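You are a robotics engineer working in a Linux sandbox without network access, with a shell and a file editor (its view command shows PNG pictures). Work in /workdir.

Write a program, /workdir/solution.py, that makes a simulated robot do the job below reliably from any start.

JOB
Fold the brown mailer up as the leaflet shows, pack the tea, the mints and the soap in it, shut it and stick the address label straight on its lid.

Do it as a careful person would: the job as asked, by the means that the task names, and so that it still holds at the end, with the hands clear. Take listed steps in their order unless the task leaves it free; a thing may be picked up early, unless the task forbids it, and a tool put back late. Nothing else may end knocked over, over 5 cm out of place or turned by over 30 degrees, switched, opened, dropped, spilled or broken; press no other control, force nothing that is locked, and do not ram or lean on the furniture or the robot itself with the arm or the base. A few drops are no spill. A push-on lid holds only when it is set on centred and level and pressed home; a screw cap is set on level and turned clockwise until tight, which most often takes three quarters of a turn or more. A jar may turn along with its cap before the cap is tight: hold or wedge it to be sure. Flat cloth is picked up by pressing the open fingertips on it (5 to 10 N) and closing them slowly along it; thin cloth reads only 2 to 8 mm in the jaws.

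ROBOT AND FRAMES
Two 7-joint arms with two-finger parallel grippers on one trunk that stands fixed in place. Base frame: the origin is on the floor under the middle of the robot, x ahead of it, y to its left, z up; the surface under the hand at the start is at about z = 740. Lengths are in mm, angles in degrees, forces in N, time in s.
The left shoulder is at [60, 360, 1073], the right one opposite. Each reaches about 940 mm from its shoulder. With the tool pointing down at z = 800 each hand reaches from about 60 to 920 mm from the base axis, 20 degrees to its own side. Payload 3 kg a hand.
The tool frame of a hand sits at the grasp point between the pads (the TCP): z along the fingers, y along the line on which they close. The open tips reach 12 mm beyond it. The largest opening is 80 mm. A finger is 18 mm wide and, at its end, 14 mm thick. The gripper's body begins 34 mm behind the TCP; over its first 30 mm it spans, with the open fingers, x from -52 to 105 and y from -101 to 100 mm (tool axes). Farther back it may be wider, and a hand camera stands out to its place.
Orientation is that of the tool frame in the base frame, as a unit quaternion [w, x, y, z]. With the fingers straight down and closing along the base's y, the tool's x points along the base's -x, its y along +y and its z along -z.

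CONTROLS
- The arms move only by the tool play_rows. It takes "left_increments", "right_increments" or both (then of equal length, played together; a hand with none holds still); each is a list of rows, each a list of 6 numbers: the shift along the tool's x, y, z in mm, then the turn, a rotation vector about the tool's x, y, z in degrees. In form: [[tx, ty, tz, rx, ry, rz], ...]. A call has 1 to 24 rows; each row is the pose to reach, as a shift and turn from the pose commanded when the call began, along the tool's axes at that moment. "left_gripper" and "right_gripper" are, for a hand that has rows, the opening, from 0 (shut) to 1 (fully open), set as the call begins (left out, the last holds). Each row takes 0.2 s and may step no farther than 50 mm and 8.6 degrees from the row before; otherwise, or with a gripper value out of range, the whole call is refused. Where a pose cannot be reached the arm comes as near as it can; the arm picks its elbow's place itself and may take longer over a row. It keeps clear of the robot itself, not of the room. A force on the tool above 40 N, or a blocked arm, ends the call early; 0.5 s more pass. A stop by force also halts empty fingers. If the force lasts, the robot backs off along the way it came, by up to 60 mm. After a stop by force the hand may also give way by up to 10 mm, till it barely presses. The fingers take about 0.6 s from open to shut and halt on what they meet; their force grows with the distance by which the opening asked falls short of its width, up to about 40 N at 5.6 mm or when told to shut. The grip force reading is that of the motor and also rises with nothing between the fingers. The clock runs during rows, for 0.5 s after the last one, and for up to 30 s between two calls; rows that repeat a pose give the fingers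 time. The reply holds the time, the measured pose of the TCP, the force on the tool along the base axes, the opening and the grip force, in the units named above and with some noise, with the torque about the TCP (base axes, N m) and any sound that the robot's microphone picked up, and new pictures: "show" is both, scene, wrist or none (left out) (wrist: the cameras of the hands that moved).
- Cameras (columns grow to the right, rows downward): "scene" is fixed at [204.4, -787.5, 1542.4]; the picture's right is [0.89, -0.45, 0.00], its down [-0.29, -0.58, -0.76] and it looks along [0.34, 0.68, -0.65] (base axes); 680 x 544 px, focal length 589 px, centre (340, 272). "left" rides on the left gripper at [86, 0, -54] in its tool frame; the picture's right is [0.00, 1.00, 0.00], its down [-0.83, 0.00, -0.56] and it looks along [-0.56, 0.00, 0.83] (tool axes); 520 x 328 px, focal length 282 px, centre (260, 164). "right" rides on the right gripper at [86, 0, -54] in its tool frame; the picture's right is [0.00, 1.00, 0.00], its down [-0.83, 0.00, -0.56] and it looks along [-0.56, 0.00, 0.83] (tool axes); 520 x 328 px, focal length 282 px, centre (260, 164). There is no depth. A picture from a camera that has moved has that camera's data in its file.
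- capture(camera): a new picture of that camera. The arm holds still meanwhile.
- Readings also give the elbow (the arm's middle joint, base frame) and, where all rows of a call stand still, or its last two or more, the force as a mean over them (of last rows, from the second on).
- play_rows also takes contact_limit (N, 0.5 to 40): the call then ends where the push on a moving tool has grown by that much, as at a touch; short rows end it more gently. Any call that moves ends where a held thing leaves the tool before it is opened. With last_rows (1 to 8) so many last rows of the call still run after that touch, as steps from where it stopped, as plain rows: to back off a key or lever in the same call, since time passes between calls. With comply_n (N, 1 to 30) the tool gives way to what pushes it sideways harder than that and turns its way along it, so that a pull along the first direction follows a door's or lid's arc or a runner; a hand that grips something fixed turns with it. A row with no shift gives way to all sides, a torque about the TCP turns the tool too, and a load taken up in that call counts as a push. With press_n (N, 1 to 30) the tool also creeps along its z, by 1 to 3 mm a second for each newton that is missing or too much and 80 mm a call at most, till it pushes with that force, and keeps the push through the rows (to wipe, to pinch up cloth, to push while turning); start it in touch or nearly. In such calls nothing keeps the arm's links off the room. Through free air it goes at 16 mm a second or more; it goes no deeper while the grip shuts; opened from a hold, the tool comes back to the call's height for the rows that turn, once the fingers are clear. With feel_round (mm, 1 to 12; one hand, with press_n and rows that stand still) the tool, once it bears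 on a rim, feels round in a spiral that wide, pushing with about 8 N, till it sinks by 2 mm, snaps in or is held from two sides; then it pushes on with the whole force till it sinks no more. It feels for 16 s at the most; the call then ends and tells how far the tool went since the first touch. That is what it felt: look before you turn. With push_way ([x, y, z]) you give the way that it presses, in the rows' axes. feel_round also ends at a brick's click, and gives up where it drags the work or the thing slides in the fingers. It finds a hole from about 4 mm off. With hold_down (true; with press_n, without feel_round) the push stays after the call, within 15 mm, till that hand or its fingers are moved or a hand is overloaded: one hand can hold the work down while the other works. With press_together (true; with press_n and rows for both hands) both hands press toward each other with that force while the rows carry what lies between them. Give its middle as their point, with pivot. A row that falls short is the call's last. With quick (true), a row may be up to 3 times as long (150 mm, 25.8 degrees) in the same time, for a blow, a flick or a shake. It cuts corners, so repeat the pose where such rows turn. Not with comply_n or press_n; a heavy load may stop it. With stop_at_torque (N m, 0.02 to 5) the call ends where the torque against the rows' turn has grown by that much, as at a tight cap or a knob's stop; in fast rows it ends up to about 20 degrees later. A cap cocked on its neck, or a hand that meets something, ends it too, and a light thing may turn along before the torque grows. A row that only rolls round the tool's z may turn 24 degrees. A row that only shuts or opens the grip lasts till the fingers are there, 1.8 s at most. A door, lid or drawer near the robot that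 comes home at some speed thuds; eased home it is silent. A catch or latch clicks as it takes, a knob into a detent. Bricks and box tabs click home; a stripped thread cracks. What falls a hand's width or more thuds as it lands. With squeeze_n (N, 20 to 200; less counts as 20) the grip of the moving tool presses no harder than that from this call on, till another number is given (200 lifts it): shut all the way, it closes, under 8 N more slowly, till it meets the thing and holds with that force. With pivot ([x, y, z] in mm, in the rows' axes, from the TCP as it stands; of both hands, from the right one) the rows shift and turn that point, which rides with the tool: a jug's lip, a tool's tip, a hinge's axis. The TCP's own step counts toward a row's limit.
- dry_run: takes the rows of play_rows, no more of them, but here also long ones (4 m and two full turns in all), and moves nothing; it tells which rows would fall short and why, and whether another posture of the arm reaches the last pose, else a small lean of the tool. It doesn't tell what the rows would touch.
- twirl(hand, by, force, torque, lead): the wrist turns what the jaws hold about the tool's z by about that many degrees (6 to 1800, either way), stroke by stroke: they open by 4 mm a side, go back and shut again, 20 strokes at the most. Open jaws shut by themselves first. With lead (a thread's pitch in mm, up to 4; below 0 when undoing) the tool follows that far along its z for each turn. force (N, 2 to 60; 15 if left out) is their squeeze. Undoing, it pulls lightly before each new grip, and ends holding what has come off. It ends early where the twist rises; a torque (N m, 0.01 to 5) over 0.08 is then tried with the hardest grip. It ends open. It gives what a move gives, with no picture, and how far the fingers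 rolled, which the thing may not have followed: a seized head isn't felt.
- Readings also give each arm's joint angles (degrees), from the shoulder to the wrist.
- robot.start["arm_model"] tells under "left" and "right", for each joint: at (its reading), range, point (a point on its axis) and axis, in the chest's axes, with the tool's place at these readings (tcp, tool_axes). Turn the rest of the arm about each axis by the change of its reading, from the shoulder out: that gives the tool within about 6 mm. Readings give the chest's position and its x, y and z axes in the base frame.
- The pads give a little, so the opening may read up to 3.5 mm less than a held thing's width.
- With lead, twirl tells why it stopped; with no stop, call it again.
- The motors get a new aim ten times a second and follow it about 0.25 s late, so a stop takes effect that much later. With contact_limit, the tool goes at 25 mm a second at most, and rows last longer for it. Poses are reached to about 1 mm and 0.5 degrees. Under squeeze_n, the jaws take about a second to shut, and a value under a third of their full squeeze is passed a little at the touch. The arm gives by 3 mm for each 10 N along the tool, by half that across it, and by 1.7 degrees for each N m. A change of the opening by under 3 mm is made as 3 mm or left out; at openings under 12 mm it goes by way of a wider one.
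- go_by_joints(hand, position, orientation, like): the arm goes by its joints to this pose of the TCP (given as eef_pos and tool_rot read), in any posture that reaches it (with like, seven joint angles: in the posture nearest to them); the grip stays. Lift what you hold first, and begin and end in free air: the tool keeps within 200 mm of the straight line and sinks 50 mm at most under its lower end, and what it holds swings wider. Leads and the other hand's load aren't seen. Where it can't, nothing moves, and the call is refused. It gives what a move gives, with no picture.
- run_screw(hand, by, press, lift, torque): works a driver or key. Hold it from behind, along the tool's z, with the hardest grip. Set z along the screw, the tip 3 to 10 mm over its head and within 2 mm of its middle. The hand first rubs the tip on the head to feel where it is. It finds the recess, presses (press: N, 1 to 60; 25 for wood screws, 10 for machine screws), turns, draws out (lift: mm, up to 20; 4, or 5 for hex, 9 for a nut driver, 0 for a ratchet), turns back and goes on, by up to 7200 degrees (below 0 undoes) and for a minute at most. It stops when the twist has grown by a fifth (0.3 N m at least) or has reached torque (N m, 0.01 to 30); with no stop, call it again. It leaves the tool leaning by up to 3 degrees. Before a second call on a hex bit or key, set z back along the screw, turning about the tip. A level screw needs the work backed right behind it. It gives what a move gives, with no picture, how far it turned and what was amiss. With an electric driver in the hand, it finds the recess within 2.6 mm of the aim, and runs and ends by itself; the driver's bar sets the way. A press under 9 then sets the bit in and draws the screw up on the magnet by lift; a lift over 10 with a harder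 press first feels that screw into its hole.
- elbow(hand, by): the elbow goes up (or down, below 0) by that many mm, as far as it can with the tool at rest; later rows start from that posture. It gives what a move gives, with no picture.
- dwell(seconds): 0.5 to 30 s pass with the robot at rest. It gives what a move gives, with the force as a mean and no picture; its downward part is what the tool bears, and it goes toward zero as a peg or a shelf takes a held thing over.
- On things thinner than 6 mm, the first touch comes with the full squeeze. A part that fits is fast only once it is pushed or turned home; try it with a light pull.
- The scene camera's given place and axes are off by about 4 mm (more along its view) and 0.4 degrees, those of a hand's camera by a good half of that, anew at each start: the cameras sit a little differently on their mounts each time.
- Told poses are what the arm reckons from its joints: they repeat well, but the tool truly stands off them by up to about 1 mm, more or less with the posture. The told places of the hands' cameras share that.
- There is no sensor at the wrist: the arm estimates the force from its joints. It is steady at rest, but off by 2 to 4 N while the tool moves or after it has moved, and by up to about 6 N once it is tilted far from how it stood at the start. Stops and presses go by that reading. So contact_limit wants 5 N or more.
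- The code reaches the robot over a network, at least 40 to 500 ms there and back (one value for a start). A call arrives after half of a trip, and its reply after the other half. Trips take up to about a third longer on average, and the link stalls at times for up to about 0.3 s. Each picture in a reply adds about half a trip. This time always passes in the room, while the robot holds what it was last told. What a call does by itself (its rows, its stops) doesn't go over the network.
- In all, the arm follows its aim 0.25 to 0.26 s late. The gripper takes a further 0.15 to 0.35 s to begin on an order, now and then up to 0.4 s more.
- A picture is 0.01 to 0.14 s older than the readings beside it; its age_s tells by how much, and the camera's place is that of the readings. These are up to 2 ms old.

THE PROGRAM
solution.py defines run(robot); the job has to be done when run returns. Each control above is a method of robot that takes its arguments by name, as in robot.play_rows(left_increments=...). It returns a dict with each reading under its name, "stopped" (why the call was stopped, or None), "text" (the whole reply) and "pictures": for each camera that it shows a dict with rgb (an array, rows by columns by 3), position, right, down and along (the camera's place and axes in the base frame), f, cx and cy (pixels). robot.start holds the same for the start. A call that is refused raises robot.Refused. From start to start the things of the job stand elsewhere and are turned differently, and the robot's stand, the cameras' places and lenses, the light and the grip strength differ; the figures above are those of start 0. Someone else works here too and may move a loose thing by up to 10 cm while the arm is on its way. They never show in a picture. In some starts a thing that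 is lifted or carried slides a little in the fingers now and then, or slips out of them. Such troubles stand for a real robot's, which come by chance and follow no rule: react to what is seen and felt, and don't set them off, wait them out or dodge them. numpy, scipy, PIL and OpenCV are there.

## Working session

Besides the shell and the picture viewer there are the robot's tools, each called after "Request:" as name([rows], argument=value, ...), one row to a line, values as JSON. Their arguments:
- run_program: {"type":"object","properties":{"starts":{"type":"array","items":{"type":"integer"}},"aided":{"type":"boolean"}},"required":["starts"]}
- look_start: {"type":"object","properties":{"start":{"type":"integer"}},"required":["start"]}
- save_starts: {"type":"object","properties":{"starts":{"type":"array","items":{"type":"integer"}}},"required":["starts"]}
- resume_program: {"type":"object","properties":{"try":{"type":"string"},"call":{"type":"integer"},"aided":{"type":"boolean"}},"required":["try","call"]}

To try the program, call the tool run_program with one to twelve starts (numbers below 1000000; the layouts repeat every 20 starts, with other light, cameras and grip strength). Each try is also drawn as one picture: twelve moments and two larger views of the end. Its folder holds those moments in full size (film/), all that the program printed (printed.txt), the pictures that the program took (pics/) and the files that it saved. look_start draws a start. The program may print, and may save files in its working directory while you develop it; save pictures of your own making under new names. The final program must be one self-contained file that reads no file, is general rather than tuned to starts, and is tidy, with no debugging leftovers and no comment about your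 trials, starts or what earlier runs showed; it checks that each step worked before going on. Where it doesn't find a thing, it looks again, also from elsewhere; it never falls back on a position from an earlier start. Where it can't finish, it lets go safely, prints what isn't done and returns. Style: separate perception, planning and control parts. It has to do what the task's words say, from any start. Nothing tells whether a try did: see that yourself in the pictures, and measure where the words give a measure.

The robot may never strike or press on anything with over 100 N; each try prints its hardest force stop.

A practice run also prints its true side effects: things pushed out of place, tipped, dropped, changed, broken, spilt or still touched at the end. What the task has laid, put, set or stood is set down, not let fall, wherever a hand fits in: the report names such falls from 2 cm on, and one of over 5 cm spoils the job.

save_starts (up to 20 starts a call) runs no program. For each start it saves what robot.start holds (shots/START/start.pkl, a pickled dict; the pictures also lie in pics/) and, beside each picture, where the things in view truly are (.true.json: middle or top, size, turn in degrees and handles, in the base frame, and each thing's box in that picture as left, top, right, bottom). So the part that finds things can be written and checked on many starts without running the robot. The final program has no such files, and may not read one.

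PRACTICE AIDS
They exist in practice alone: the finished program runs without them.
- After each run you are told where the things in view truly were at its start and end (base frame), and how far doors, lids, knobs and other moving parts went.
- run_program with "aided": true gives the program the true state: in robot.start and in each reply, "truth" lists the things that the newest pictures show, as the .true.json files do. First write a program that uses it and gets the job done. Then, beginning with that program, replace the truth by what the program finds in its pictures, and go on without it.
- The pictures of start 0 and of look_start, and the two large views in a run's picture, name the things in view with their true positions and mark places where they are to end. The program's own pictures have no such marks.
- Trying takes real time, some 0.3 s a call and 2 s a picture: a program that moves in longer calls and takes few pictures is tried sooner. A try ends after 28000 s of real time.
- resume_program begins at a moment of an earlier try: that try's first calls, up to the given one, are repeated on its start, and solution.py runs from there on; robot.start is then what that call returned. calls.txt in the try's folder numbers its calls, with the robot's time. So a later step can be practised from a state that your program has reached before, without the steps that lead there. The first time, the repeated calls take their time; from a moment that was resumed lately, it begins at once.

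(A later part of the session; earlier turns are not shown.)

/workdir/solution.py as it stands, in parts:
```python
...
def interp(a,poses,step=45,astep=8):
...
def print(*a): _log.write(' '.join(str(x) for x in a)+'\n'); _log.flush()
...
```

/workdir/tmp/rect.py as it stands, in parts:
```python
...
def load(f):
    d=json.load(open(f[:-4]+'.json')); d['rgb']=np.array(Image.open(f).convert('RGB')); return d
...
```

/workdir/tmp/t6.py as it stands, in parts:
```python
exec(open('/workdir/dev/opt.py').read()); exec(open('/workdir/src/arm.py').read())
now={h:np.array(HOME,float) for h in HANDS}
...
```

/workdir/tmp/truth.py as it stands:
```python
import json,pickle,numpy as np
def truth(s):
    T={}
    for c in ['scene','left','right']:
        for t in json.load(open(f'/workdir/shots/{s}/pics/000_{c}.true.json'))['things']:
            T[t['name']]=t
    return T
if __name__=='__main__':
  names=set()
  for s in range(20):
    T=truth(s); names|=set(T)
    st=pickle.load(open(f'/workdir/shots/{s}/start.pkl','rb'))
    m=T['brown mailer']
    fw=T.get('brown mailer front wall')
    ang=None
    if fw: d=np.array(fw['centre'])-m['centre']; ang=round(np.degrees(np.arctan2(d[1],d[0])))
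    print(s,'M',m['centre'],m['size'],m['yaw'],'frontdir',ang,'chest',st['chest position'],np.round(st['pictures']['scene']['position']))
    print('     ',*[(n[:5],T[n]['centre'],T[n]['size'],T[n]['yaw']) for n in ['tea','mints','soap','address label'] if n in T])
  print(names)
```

```bash
cd /workdir && mv src/arm.py tmp/arm_old.py && sed -i 's#src/arm.py#tmp/arm_old.py#' mk && cat > src/10_geometry.py <<'E'
"""Folds a mailer, packs three things in it, shuts it and sticks the address label on its lid.

The parts of the file, in order: geometry, models of the things, perception, planning (the arms,
the hands' paths, where to work), control, and the job. Lengths are in mm, angles in degrees and
forces in N. A pose is a 4 x 4 matrix; a place is (x, y, yaw) on the table.
"""
import copy
import itertools
import math
from collections import namedtuple

import cv2
import numpy as np
from scipy.spatial.transform import Rotation

# ======================================================================================
# Geometry
# ======================================================================================

TABLE = 740.0
HANDS = ('left', 'right')
OTHER = {'left': 'right', 'right': 'left'}
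SIDES = (-1, 1)


def vec(*values):
    return np.array(values, float)


def cos_sin(angle):
    return math.cos(math.radians(angle)), math.sin(math.radians(angle))


def wrapped(angle, period=360):
    return (angle + period / 2) % period - period / 2


def rot_x(angle):
    c, s = cos_sin(angle)
    return np.array([[1, 0, 0], [0, c, -s], [0, s, c]])


def rot_y(angle):
    c, s = cos_sin(angle)
    return np.array([[c, 0, s], [0, 1, 0], [-s, 0, c]])


def rot_z(angle):
    c, s = cos_sin(angle)
    return np.array([[c, -s, 0], [s, c, 0], [0, 0, 1]])


def rot_vec(vector):
    return cv2.Rodrigues(np.radians(np.asarray(vector, float)))[0]


def turn_of(axes):
    return Rotation.from_matrix(axes).as_rotvec(degrees=True)


def pose(point=(0, 0, 0), axes=np.eye(3)):
    matrix = np.eye(4)
    matrix[:3, :3], matrix[:3, 3] = axes, point
    return matrix


def turned_about(point, axes):
    return pose(point - axes @ point, axes)


def frame_of(place):
    return pose((place[0], place[1], TABLE), rot_z(place[2]))


def place_of(frame):
    return vec(frame[0, 3], frame[1, 3], math.degrees(math.atan2(frame[1, 0], frame[0, 0])))


def moved(frame, points):
    return np.asarray(points, float) @ frame[:3, :3].T + frame[:3, 3]


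def raised(hand_pose, by):
    return pose((0, 0, by)) @ hand_pose


def at_height(hand_pose, height):
    return raised(hand_pose, height - hand_pose[2, 3])


def backed(hand_pose, by):
    return hand_pose @ pose((0, 0, -by))


def spaced(start, poses, step, turn):
    """The poses after start, with more put between them so that no step or turn is longer than given."""
    result = []
    for goal in poses:
        shift, swing = goal[:3, 3] - start[:3, 3], turn_of(start[:3, :3].T @ goal[:3, :3])
        count = max(1, math.ceil(np.linalg.norm(shift) / step), math.ceil(np.linalg.norm(swing) / turn))
        result += [pose(start[:3, 3] + shift * i / count, start[:3, :3] @ rot_vec(swing * i / count))
                   for i in range(1, count + 1)]
        start = goal
    return result


def from_table(table, key):
    """The row of a table at the given value of its first column, without that column."""
    columns = np.array(table, float).T
    return [np.interp(key, columns[0], column) for column in columns[1:]]


def box_distance(points, place, size):
    """Distance of points from a box that stands on the table; below 0 inside it."""
    local = moved(np.linalg.inv(frame_of(place)), points)
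    beyond = np.stack([abs(local[..., 0]) - size[0] / 2, abs(local[..., 1]) - size[1] / 2,
                       local[..., 2] - size[2]], -1)
    return np.linalg.norm(np.maximum(beyond, 0), axis=-1) + np.minimum(beyond.max(-1), 0)
E
cat > src/20_things.py <<'E'
# ======================================================================================
# Models of the things
# ======================================================================================

# A flat slab; all but the first of a thing hang on a parent by a hinge (point, direction).
Part = namedtuple('Part', 'outline low high colour parent hinge', defaults=(None, None))

# The mailer's frame: origin under the middle of the base, x along it, y toward the lid.
CARD = 3.0
MID = CARD / 2
HALF_DEPTH = 61.5
WALL_HEIGHT = 65.1
LID_LENGTH = 119.5
SIDE_HINGE = 103.2
EAR_HINGE, EAR_LENGTH = 99.9, 57.6
WING_HINGE, WING_LENGTH = 92.0, 56.0
LID_HINGE = HALF_DEPTH + WALL_HEIGHT
TUCK_HINGE = LID_HINGE + LID_LENGTH
EARS = [('ear', side, end) for end in SIDES for side in SIDES]

ITEM_SIZES = {'tea': (72, 46, 21), 'soap': (70, 48, 21), 'mints': (62, 42, 18)}
FEEDER_SIZE = (120, 118, 75)
LABEL_SIZE = (62, 85)
LABEL_AHEAD = 42.0


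def rectangle(x0, x1, y0, y1):
    return np.array([(x0, y0), (x1, y0), (x1, y1), (x0, y1)], float)


def centred(size, y=0):
    return rectangle(-size[0] / 2, size[0] / 2, y - size[1] / 2, y + size[1] / 2)


def mailer_parts():
    def panel(outline, parent=None, hinge=None):
        return Part(np.array(outline, float), 0, CARD, 'card', parent, hinge)

    def both_halves(half):
        return half + [(-x, y) for x, y in reversed(half)]

    parts = {
        'base': panel(centred((2 * SIDE_HINGE, 2 * HALF_DEPTH))),
        'front': panel(both_halves([(5, -118), (10, -126.7), (100, -126.7), (100, -HALF_DEPTH)]),
                       'base', ((0, -HALF_DEPTH), (-1, 0))),
        'back': panel(rectangle(-100, 100, HALF_DEPTH, LID_HINGE), 'base', ((0, HALF_DEPTH), (1, 0))),
        'lid': panel(rectangle(-WING_HINGE, WING_HINGE, LID_HINGE, TUCK_HINGE), 'back', ((0, LID_HINGE), (1, 0))),
        'tuck': panel(both_halves([(87.3, TUCK_HINGE), (87.3, 285), (82, 298), (68, 304)]),
                      'lid', ((0, TUCK_HINGE), (1, 0))),
    }
    ear = [(EAR_HINGE, 65), (154, 65), (157.5, 68.5), (157.5, 109), (133, 123), (EAR_HINGE, 125)]
    lining = [(238.3, 21), (241, 23), (241, 42), (238.3, 44), (238.3, 56.3), (175, 59)]
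    wing = [(WING_HINGE, 129.5), (100, 129.5), (112, 135), (125, 146), (137, 161), (148, 179), (148, 220),
            (WING_HINGE, 239)]
    for side in SIDES:
        def flap(outline, parent, hinge_x):
            return panel(np.array(outline) * (side, 1), parent, ((side * hinge_x, 0), (0, -side)))

        parts['ear', side, -1] = flap(np.array(ear) * (1, -1), 'front', EAR_HINGE)
        parts['ear', side, 1] = flap(ear, 'back', EAR_HINGE)
        parts['wall', side] = flap(rectangle(SIDE_HINGE, 168.3, -63, 63), 'base', SIDE_HINGE)
        parts['rim', side] = flap(rectangle(168.3, 175, -59.3, 59.3), ('wall', side), 168.3)
        parts['lining', side] = flap(lining + [(x, -y) for x, y in reversed(lining)], ('rim', side), 175)
        parts['wing', side] = flap(wing, 'lid', WING_HINGE)
    return parts


class Thing:
    """Slabs that stand at a place on the table, with the angles of the hinges between them."""

    def __init__(self, parts, place=None):
        self.parts, self.place = parts, place
        self.angles = {}
        self.lies_on = next(iter(parts))

    @property
    def frame(self):
        return frame_of(self.place)

    def like(self, place=None, angles=(), lies_on=None):
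        other = copy.copy(self)
        other.place = self.place if place is None else np.array(place, float)
        other.angles = {**self.angles, **dict(angles)}
        other.lies_on = lies_on or self.lies_on
        return other

    def local_frames(self):
        frames = {}
        for name, part in self.parts.items():
            frames[name] = np.eye(4) if part.parent is None else frames[part.parent]
            if self.angles.get(name):
                point, direction = part.hinge
                frames[name] = frames[name] @ turned_about(vec(*point, MID), rot_vec(vec(*direction, 0) * self.angles[name]))
        level = np.linalg.inv(frames[self.lies_on])
        return {name: level @ frame for name, frame in frames.items()}

    def frames(self):
        frame = self.frame
        return {name: frame @ local for name, local in self.local_frames().items()}

    def outline_points(self, spacing=20):
        """Points along the edges of all slabs, in the thing's own frame."""
        frames = self.local_frames()
        return np.vstack([moved(frames[name], lifted(along_outline(part.outline, spacing)[0], part.high))
                          for name, part in self.parts.items()])


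def lifted(points, height):
    return np.c_[points, np.full(len(points), float(height))]


def along_outline(outline, spacing):
    """Points along a polygon, and its direction at each."""
    points, directions = [], []
    for a, b in zip(outline, np.roll(outline, -1, 0)):
        length = np.linalg.norm(b - a)
        count = max(1, round(length / spacing))
        points += [a + (b - a) * (i + 0.5) / count for i in range(count)]
        directions += [(b - a) / length] * count
    return np.array(points), np.array(directions)


def new_item(name):
    return Thing({name: Part(centred(ITEM_SIZES[name]), 0, ITEM_SIZES[name][2], name)})


def new_feeder():
    top = FEEDER_SIZE[2]
    return Thing({'feeder': Part(centred(FEEDER_SIZE), 0, top, 'dark'),
                  'label': Part(centred(LABEL_SIZE, -LABEL_AHEAD), top, top, 'white')})


def new_label(height):
    return Thing({'label': Part(centred(LABEL_SIZE), height, height, 'white')})
E
cat > src/30_perception.py <<'E'
# ======================================================================================
# Perception
# ======================================================================================

# Colours as (ln red/green, ln blue/green), counted from that of the table in the same picture.
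TABLE_CHROMA = vec(-0.25, -0.09)
CHROMAS = {'table': (0, 0), 'card': (0.41, -0.13), 'grey': (0.22, 0.15), 'tea': (-0.42, -0.12),
           'mints': (-0.28, 0.55), 'soap': (0.68, 0.32)}
# How far a camera may sit from its told place: shift, then turn, in its own axes.
MOUNT_SPREAD = {'scene': vec(4, 4, 8, 0.4, 0.4, 0.4), 'left': vec(2.5, 2.5, 4, 0.25, 0.25, 0.25),
                'right': vec(2.5, 2.5, 4, 0.25, 0.25, 0.25)}

Fit = namedtuple('Fit', 'thing share doubt')


class View:
    """One picture, sorted into colours. mounts holds the corrections to the cameras' told places."""

    def __init__(self, camera, picture, mounts):
        self.camera, self.mounts = camera, mounts
        self.told = pose(picture['position'], np.array([picture[axis] for axis in ('right', 'down', 'along')]).T)
        self.focal, self.centre = picture['f'], vec(picture['cx'], picture['cy']) - 0.5
        rgb = cv2.GaussianBlur(np.asarray(picture['rgb'], np.float32), (0, 0), 0.7) + 2
        self.shape = rgb.shape[:2]
        chroma = np.log(rgb[..., ::2] / rgb[..., 1:2])
        table, level = TABLE_CHROMA, 120
        for reach in (0.14, 0.1, 0.07):
            near = np.linalg.norm(chroma[::3, ::3] - table, axis=-1) < reach
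            if near.mean() > 0.02:
                table, level = np.median(chroma[::3, ::3][near], 0), np.median(rgb[::3, ::3, 1][near])
        self.chroma, self.light = chroma - table.astype(np.float32), rgb[..., 1] / np.float32(level)
        nearest = np.argmin([((self.chroma - colour) ** 2).sum(-1) for colour in CHROMAS.values()], 0)
        self.colours = {name: (nearest == i) & (self.light > 0.15) for i, name in enumerate(CHROMAS)}
        self.colours['white'] = self.colours['grey'] & (self.light > 1.05)
        self.colours['dark'] = (nearest == list(CHROMAS).index('grey')) & (self.light < 0.75)

    def frame(self, mount=None):
        mount = self.mounts[self.camera] if mount is None else mount
        return self.told @ pose(mount[:3], rot_vec(mount[3:]))

    def project(self, points, mount=None):
        local = moved(np.linalg.inv(self.frame(mount)), points)
        return self.centre + self.focal * local[..., :2] / np.maximum(local[..., 2:], 1)

    def on_level(self, pixels, height):
        frame = self.frame()
        rays = lifted((pixels - self.centre) / self.focal, 1) @ frame[:3, :3].T
        return frame[:3, 3] + rays * (height - frame[2, 3]) / np.minimum(rays[:, 2:], -1e-3)

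    def holds(self, pixels):
        return ((pixels >= 0) & (pixels <= (self.shape[1] - 1, self.shape[0] - 1))).all(-1)

    def read(self, image, pixels):
        """The image at the nearest pixels; 0 outside the picture."""
        inside = self.holds(pixels)
        index = np.where(inside[..., None], pixels + 0.5, 0).astype(int)
        return image[index[..., 1], index[..., 0]] * inside

    def contrast(self, colour):
        """An image that is about 1 on the colour and 0 on what it is told from."""
        if colour == 'white':
            return self.light
        way = np.array(CHROMAS[colour], np.float32)
        return self.chroma @ (way / (way @ way))

    def ground(self, colour):
        """Where the picture shows what a thing of this colour stands out from."""
        if colour == 'white':
            return self.colours['table'] | self.colours['card'] | self.colours['dark']
        return self.colours['table']

    def evidence(self, colour):
        return self.colours[colour].astype(np.int8) - self.ground(colour)

    def silhouette(self, thing, colour):
        mask = np.zeros(self.shape, np.uint8)
        for name, frame in thing.frames().items():
            part = thing.parts[name]
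            if part.colour == colour:
                low, high = (self.project(moved(frame, lifted(part.outline, z))) for z in (part.low, part.high))
                walls = np.stack([low, np.roll(low, 1, 0), np.roll(high, 1, 0), high], 1)
                for face in (low, high, *walls):
                    cv2.fillPoly(mask, [np.round(face.clip(-9999, 9999) * 16).astype(np.int32)], 1, shift=4)
        return mask


def best_place(thing, views, around, reach, yaws, spacing):
    """Coarse search for the place near another at which the thing's slabs fall on their own colours."""
    frames, spots = thing.local_frames(), {}
    for name, part in thing.parts.items():
        low, high = part.outline.min(0), part.outline.max(0)
        axes = [np.linspace(a + 2, b - 2, max(2, round((b - a) / spacing) + 1)) for a, b in zip(low, high)]
        outline = part.outline.astype(np.float32)
        inner = [p for p in itertools.product(*axes) if cv2.pointPolygonTest(outline, p, False) > 0]
        spots.setdefault(part.colour, []).extend(moved(frames[name], lifted(np.reshape(inner, (-1, 2)), part.high)))
    evidence = [(view, colour, view.evidence(colour)) for view in views for colour in spots]
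    steps = np.linspace(-1, 1, 9)
    centre, turn = vec(*around[:2]), abs(yaws[1] - yaws[0])
    for _ in range(4):
        shifts = lifted(centre + reach * np.array(list(itertools.product(steps, steps))), TABLE)
        scores = np.array([sum(view.read(image, view.project(shifts[:, None] + spots[colour] @ rot_z(yaw).T)).sum(1)
                               for view, colour, image in evidence) for yaw in yaws])
        row, column = np.unravel_index(scores.argmax(), scores.shape)
        centre, yaw = shifts[column, :2], yaws[row]
        reach, yaws, turn = reach / 2.5, yaw + turn * steps, turn / 2.5
    return vec(*centre, wrapped(yaw))


def best_angle(thing, views, names, angles):
    """The angle of the named hinges at which the mailer's silhouette explains the pictures best."""
    evidence = [view.evidence('card') for view in views]

    def score(angle):
        guess = thing.like(angles=dict.fromkeys(names, angle))
        return sum(int(image[view.silhouette(guess, 'card') > 0].sum()) for view, image in zip(views, evidence))
    return float(max(angles, key=score))


def match_edges(thing, view, colour, reach):
    """Where the picture shows the silhouette's edges: (part, its points, normals, pixels found) for each part."""
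    mask, contrast = view.silhouette(thing, colour), view.contrast(colour)
    offsets = np.arange(-reach - 2.5, reach + 2.6, 0.5)
    matches = []
    for name, frame in thing.frames().items():
        part = thing.parts[name]
        if part.colour != colour:
            continue
        flat, direction = along_outline(part.outline, 4)
        low, high = (view.project(moved(frame, lifted(flat, z))) for z in (part.low, part.high))
        tangent = view.project(moved(frame, lifted(flat + direction, part.high))) - high
        normal = tangent[:, ::-1] * (1, -1) / (np.linalg.norm(tangent, axis=1, keepdims=True) + 1e-9)
        for way in (normal, -normal):
            upper = ((high - low) * way).sum(1) >= 0
            pixel = np.where(upper[:, None], high, low)
            line = pixel[:, None] + offsets[:, None] * way[:, None]
            free = view.holds(line).all(1) & (view.read(mask, pixel + 2 * way) + view.read(mask, pixel + 4 * way) == 0)
            free &= view.read(mask, pixel - 3 * way) > 0
            if not free.any():
                continue
            line = line[free].astype(np.float32)
            profile = cv2.remap(contrast, line[..., 0], line[..., 1], cv2.INTER_LINEAR)
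            own, ground = view.read(view.colours[colour], line), view.read(view.ground(colour), line)
            drop = np.where(own[:, :-10] & ground[:, 10:], profile[:, 3:-7] - profile[:, 7:-3], 0)
            around = drop.argmax(1)[:, None] + np.arange(11)
            window = np.take_along_axis(profile, around, 1)
            inner, outer = window[:, :2].mean(1, keepdims=True), window[:, -2:].mean(1, keepdims=True)
            cover = ((window - outer) / np.maximum(inner - outer, 0.1)).clip(0, 1).sum(1)
            offset = offsets[around[:, 0]] + 0.5 * (cover - 0.5)
            clear = drop.max(1) > 0.2
            wrong = ~clear & (own.all(1) | ground.all(1))
            points = np.c_[flat, np.where(upper, part.high, part.low)][free]
            found = pixel[free] + np.where(clear, offset, np.nan)[:, None] * way[free]
            matches.append((name, points[clear | wrong], way[free][clear | wrong], found[clear | wrong]))
    return matches


def fit_edges(thing, views, colour, hinges=(), calibrate=False):
    """Refines the thing's place and named hinges, and the cameras' mounts if asked, by its edges.

    share is the part of the edges in plain sight that lie where the result has them; doubt is how far
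    the thing could be off, in mm.
    """
    mounts = views[0].mounts
    cameras = sorted({view.camera for view in views}) if calibrate else []
    own = 3 + len(hinges)
    values = np.r_[thing.place, [thing.angles.get(name, 0) for name in hinges], *[mounts[c] for c in cameras]]
    expected = np.r_[values[:own], np.zeros(6 * len(cameras))]
    spread = np.r_[50, 50, 30, [15] * len(hinges), *[MOUNT_SPREAD[c] for c in cameras]]

    def guess(values):
        return thing.like(values[:3], zip(hinges, values[3:own]))

    def misses(values, matches):
        frames, tried = guess(values).frames(), dict(zip(cameras, values[own:].reshape(-1, 6)))
        return np.concatenate([[]] + [((view.project(moved(frames[name], points), tried.get(view.camera)) - found) * way).sum(1)
                                      for view, (name, points, way, found) in matches])

    for reach, tolerance in ((9, 5), (6, 2.5), (3, 1.2), (2, 0.8), (2, 0.8)):
        matches = [(view, match) for view in views for match in match_edges(guess(values), view, colour, reach)]
        miss = misses(values, matches)
        seen = ~np.isnan(miss)
        slopes = np.array([misses(values + step, matches) - miss for step in 0.01 * np.eye(len(values))]).T[seen] / 0.01
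        change = np.zeros(len(values))
        for _ in range(4):
            weight = 0.25 / (1 + ((miss[seen] + slopes @ change) / tolerance) ** 2) ** 2
            information = slopes.T * weight @ slopes + np.diag(spread ** -2.0)
            change = -np.linalg.solve(information, slopes.T * weight @ miss[seen] + (values - expected) / spread ** 2)
        values = values + change
        mounts.update(zip(cameras, values[own:].reshape(-1, 6)))
    size = np.ptp(thing.outline_points()[:, :2], axis=0).max() / 2
    doubt = np.sqrt(np.diag(np.linalg.inv(information))[:3]) * (1, 1, math.radians(size))
    return Fit(guess(values), np.sum(abs(miss) < 1.5) / max(len(miss), 20), doubt.max())


def colour_centres(views, colour, height, least_area):
    """Middles of the patches of a colour on a level above the table's working area, the largest first."""
    xs, ys = np.arange(120, 950, 4.0), np.arange(-720, 720, 4.0)
    cells = np.stack(np.meshgrid(xs, ys, [TABLE + height], indexing='ij'), -1)[:, :, 0]
    votes = sum(view.read(view.evidence(colour), view.project(cells)) for view in views)
    mask = cv2.morphologyEx((votes > 0).astype(np.uint8), cv2.MORPH_CLOSE, np.ones((3, 3)))
    mask = cv2.morphologyEx(mask, cv2.MORPH_OPEN, np.ones((4, 4)))
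    _, _, stats, centres = cv2.connectedComponentsWithStats(mask)
    areas = stats[1:, cv2.CC_STAT_AREA] * 16
    return [vec(xs[0], ys[0]) + 4 * centres[1 + i, ::-1] for i in np.argsort(-areas) if areas[i] > least_area]
E
cat > build <<'E'
#!/bin/bash
# ./build [extra files]: joins src/*.py into solution.py
cd /workdir; python - "$@" <<'P'
import glob,sys
open('solution.py','w').write('\n\n'.join(open(f).read() for f in sorted(glob.glob('src/*.py'))+sys.argv[1:]))
P
E
chmod +x build; ./build; cat > tmp/t1.py <<'E'
import sys,pickle,time; sys.path+=['/workdir','/workdir/tmp']
from solution import *
from truth import truth
ims=[]
for s in range(20):
    T=truth(s); st=pickle.load(open(f'/workdir/shots/{s}/start.pkl','rb')); mounts={c:np.zeros(6) for c in MOUNT_SPREAD}
    t=time.time(); V=[View(c,p,mounts) for c,p in st['pictures'].items()]; m=Thing(mailer_parts()); t1=time.time()
    C=colour_centres(V,'card',3,20000); out=[]
    for c in C[:2]:
        m.place=best_place(m,V,c,120,np.arange(0,360,10.),28); t2=time.time(); F=fit_edges(m,V,'card',calibrate=True); out.append((F.share,F,m.place))
    _,F,p0=max(out,key=lambda x:x[0]); tr=T['brown mailer']; tp=vec(*tr['centre'][:2],tr['yaw'])
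    print(s,len(C),(p0-tp).round(1),(F.thing.place-tp).round(1),'share %.2f doubt %.1f'%(F.share,F.doubt),'t %.1f %.1f %.1f'%(t1-t,t2-t1,time.time()-t2))
E
python tmp/t1.py
```

```text
0 1 [ -46.4   84.6 -241.8] [ -65.8   81.7 -238.5] share 0.07 doubt 2.7 t 0.2 0.2 0.3
1 2 [114.5  -5.5 131.1] [125.   -3.3 131.6] share 0.09 doubt 3.0 t 0.1 0.8 0.2
2 2 [642.1 201.1 -29. ] [713.7 246.5   8.9] share 0.20 doubt 7.6 t 0.1 0.7 0.3
3 2 [-14.1   3.9  -0.2] [-1.9 -0.2 -0.4] share 0.88 doubt 2.2 t 0.1 0.7 0.3
4 4 [ -3.2 -16.6  -0.5] [ 0.3 -0.2 -0.6] share 1.00 doubt 2.2 t 0.1 0.8 0.2
5 3 [15.4 13.6  5.1] [0.2 1.5 0.3] share 1.00 doubt 2.2 t 0.1 0.7 0.3
6 2 [-5.9 -6.2  0. ] [-0.8 -0.5  0.1] share 1.00 doubt 2.2 t 0.1 0.7 0.2
7 1 [ -36.   101.8 -130.1] [ -41.    99.2 -127.1] share 0.08 doubt 2.8 t 0.1 0.2 0.3
8 2 [-8.7 -8.   3. ] [ 0.  -1.9  0.1] share 0.94 doubt 2.2 t 0.1 0.8 0.3
9 2 [  6.3  65.6 261. ] [  5.4  68.  264.4] share 0.04 doubt 5.9 t 0.1 0.8 0.3
10 2 [ 84.1 -10.4 127.4] [107.  -11.1 131.2] share 0.10 doubt 3.1 t 0.1 0.8 0.3
11 1 [-1.3 -0.3 -0.4] [ 1.3 -1.  -0.4] share 0.94 doubt 2.2 t 0.1 0.2 0.3
12 1 [ 84.9  75.9 228.6] [ 89.7  75.9 228.2] share 0.07 doubt 3.4 t 0.1 0.2 0.3
13 4 [ 0.2 -1.6  0. ] [ 0.6 -1.7  0.2] share 0.99 doubt 2.2 t 0.1 0.7 0.2
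14 2 [ 53.4 102.6 228.6] [ 66.4 105.  227.3] share 0.09 doubt 3.0 t 0.1 0.8 0.3
15 2 [-0.5 14.8  0.1] [ 0.5 -1.  -0. ] share 1.00 doubt 2.1 t 0.1 0.8 0.3
16 2 [-78.7 889.6 205.9] [-64.4 914.8 201.5] share 0.14 doubt 20.7 t 0.1 0.8 0.3
17 2 [-3.7 -2.5  0. ] [ 0.2 -1.5  0.3] share 1.00 doubt 2.2 t 0.1 0.8 0.3
18 2 [ 151.2 -910.9  342.4] [ 167.  -909.8  343. ] share 0.57 doubt 13.1 t 0.1 0.8 0.2
19 4 [-318.3  558.9  217.5] [-320.1  569.5  205.9] share 0.37 doubt 16.7 t 0.1 0.7 0.3
```

```bash
cd /workdir && ls && ls src tmp dev && wc -l src/*.py tmp/lib1.py tmp/arm_old.py && cat build
```

```text
build
dev
lg
log.txt
mk
mont
pics
runs
shots
solution.py
src
start0
state.txt
tmp
dev:
fake.py
geo.py
kin.py
opt.py

src:
10_geometry.py
20_things.py
30_perception.py

tmp:
a.png
arm_old.py
b.png
body.py
body2.py
col.py
lay.py
lib0.py
lib1.py
mont.py
rect.py
s1.py
sc0.png
sc12.png
sc18.png
sc6.png
t1.py
t2.py
t3.py
t4.py
t5.py
t6.py
truth.py
  118 src/10_geometry.py
  134 src/20_things.py
  204 src/30_perception.py
  353 tmp/lib1.py
  111 tmp/arm_old.py
  920 total
#!/bin/bash
# ./build [extra files]: joins src/*.py into solution.py
cd /workdir; python - "$@" <<'P'
import glob,sys
open('solution.py','w').write('\n\n'.join(open(f).read() for f in sorted(glob.glob('src/*.py'))+sys.argv[1:]))
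P
```

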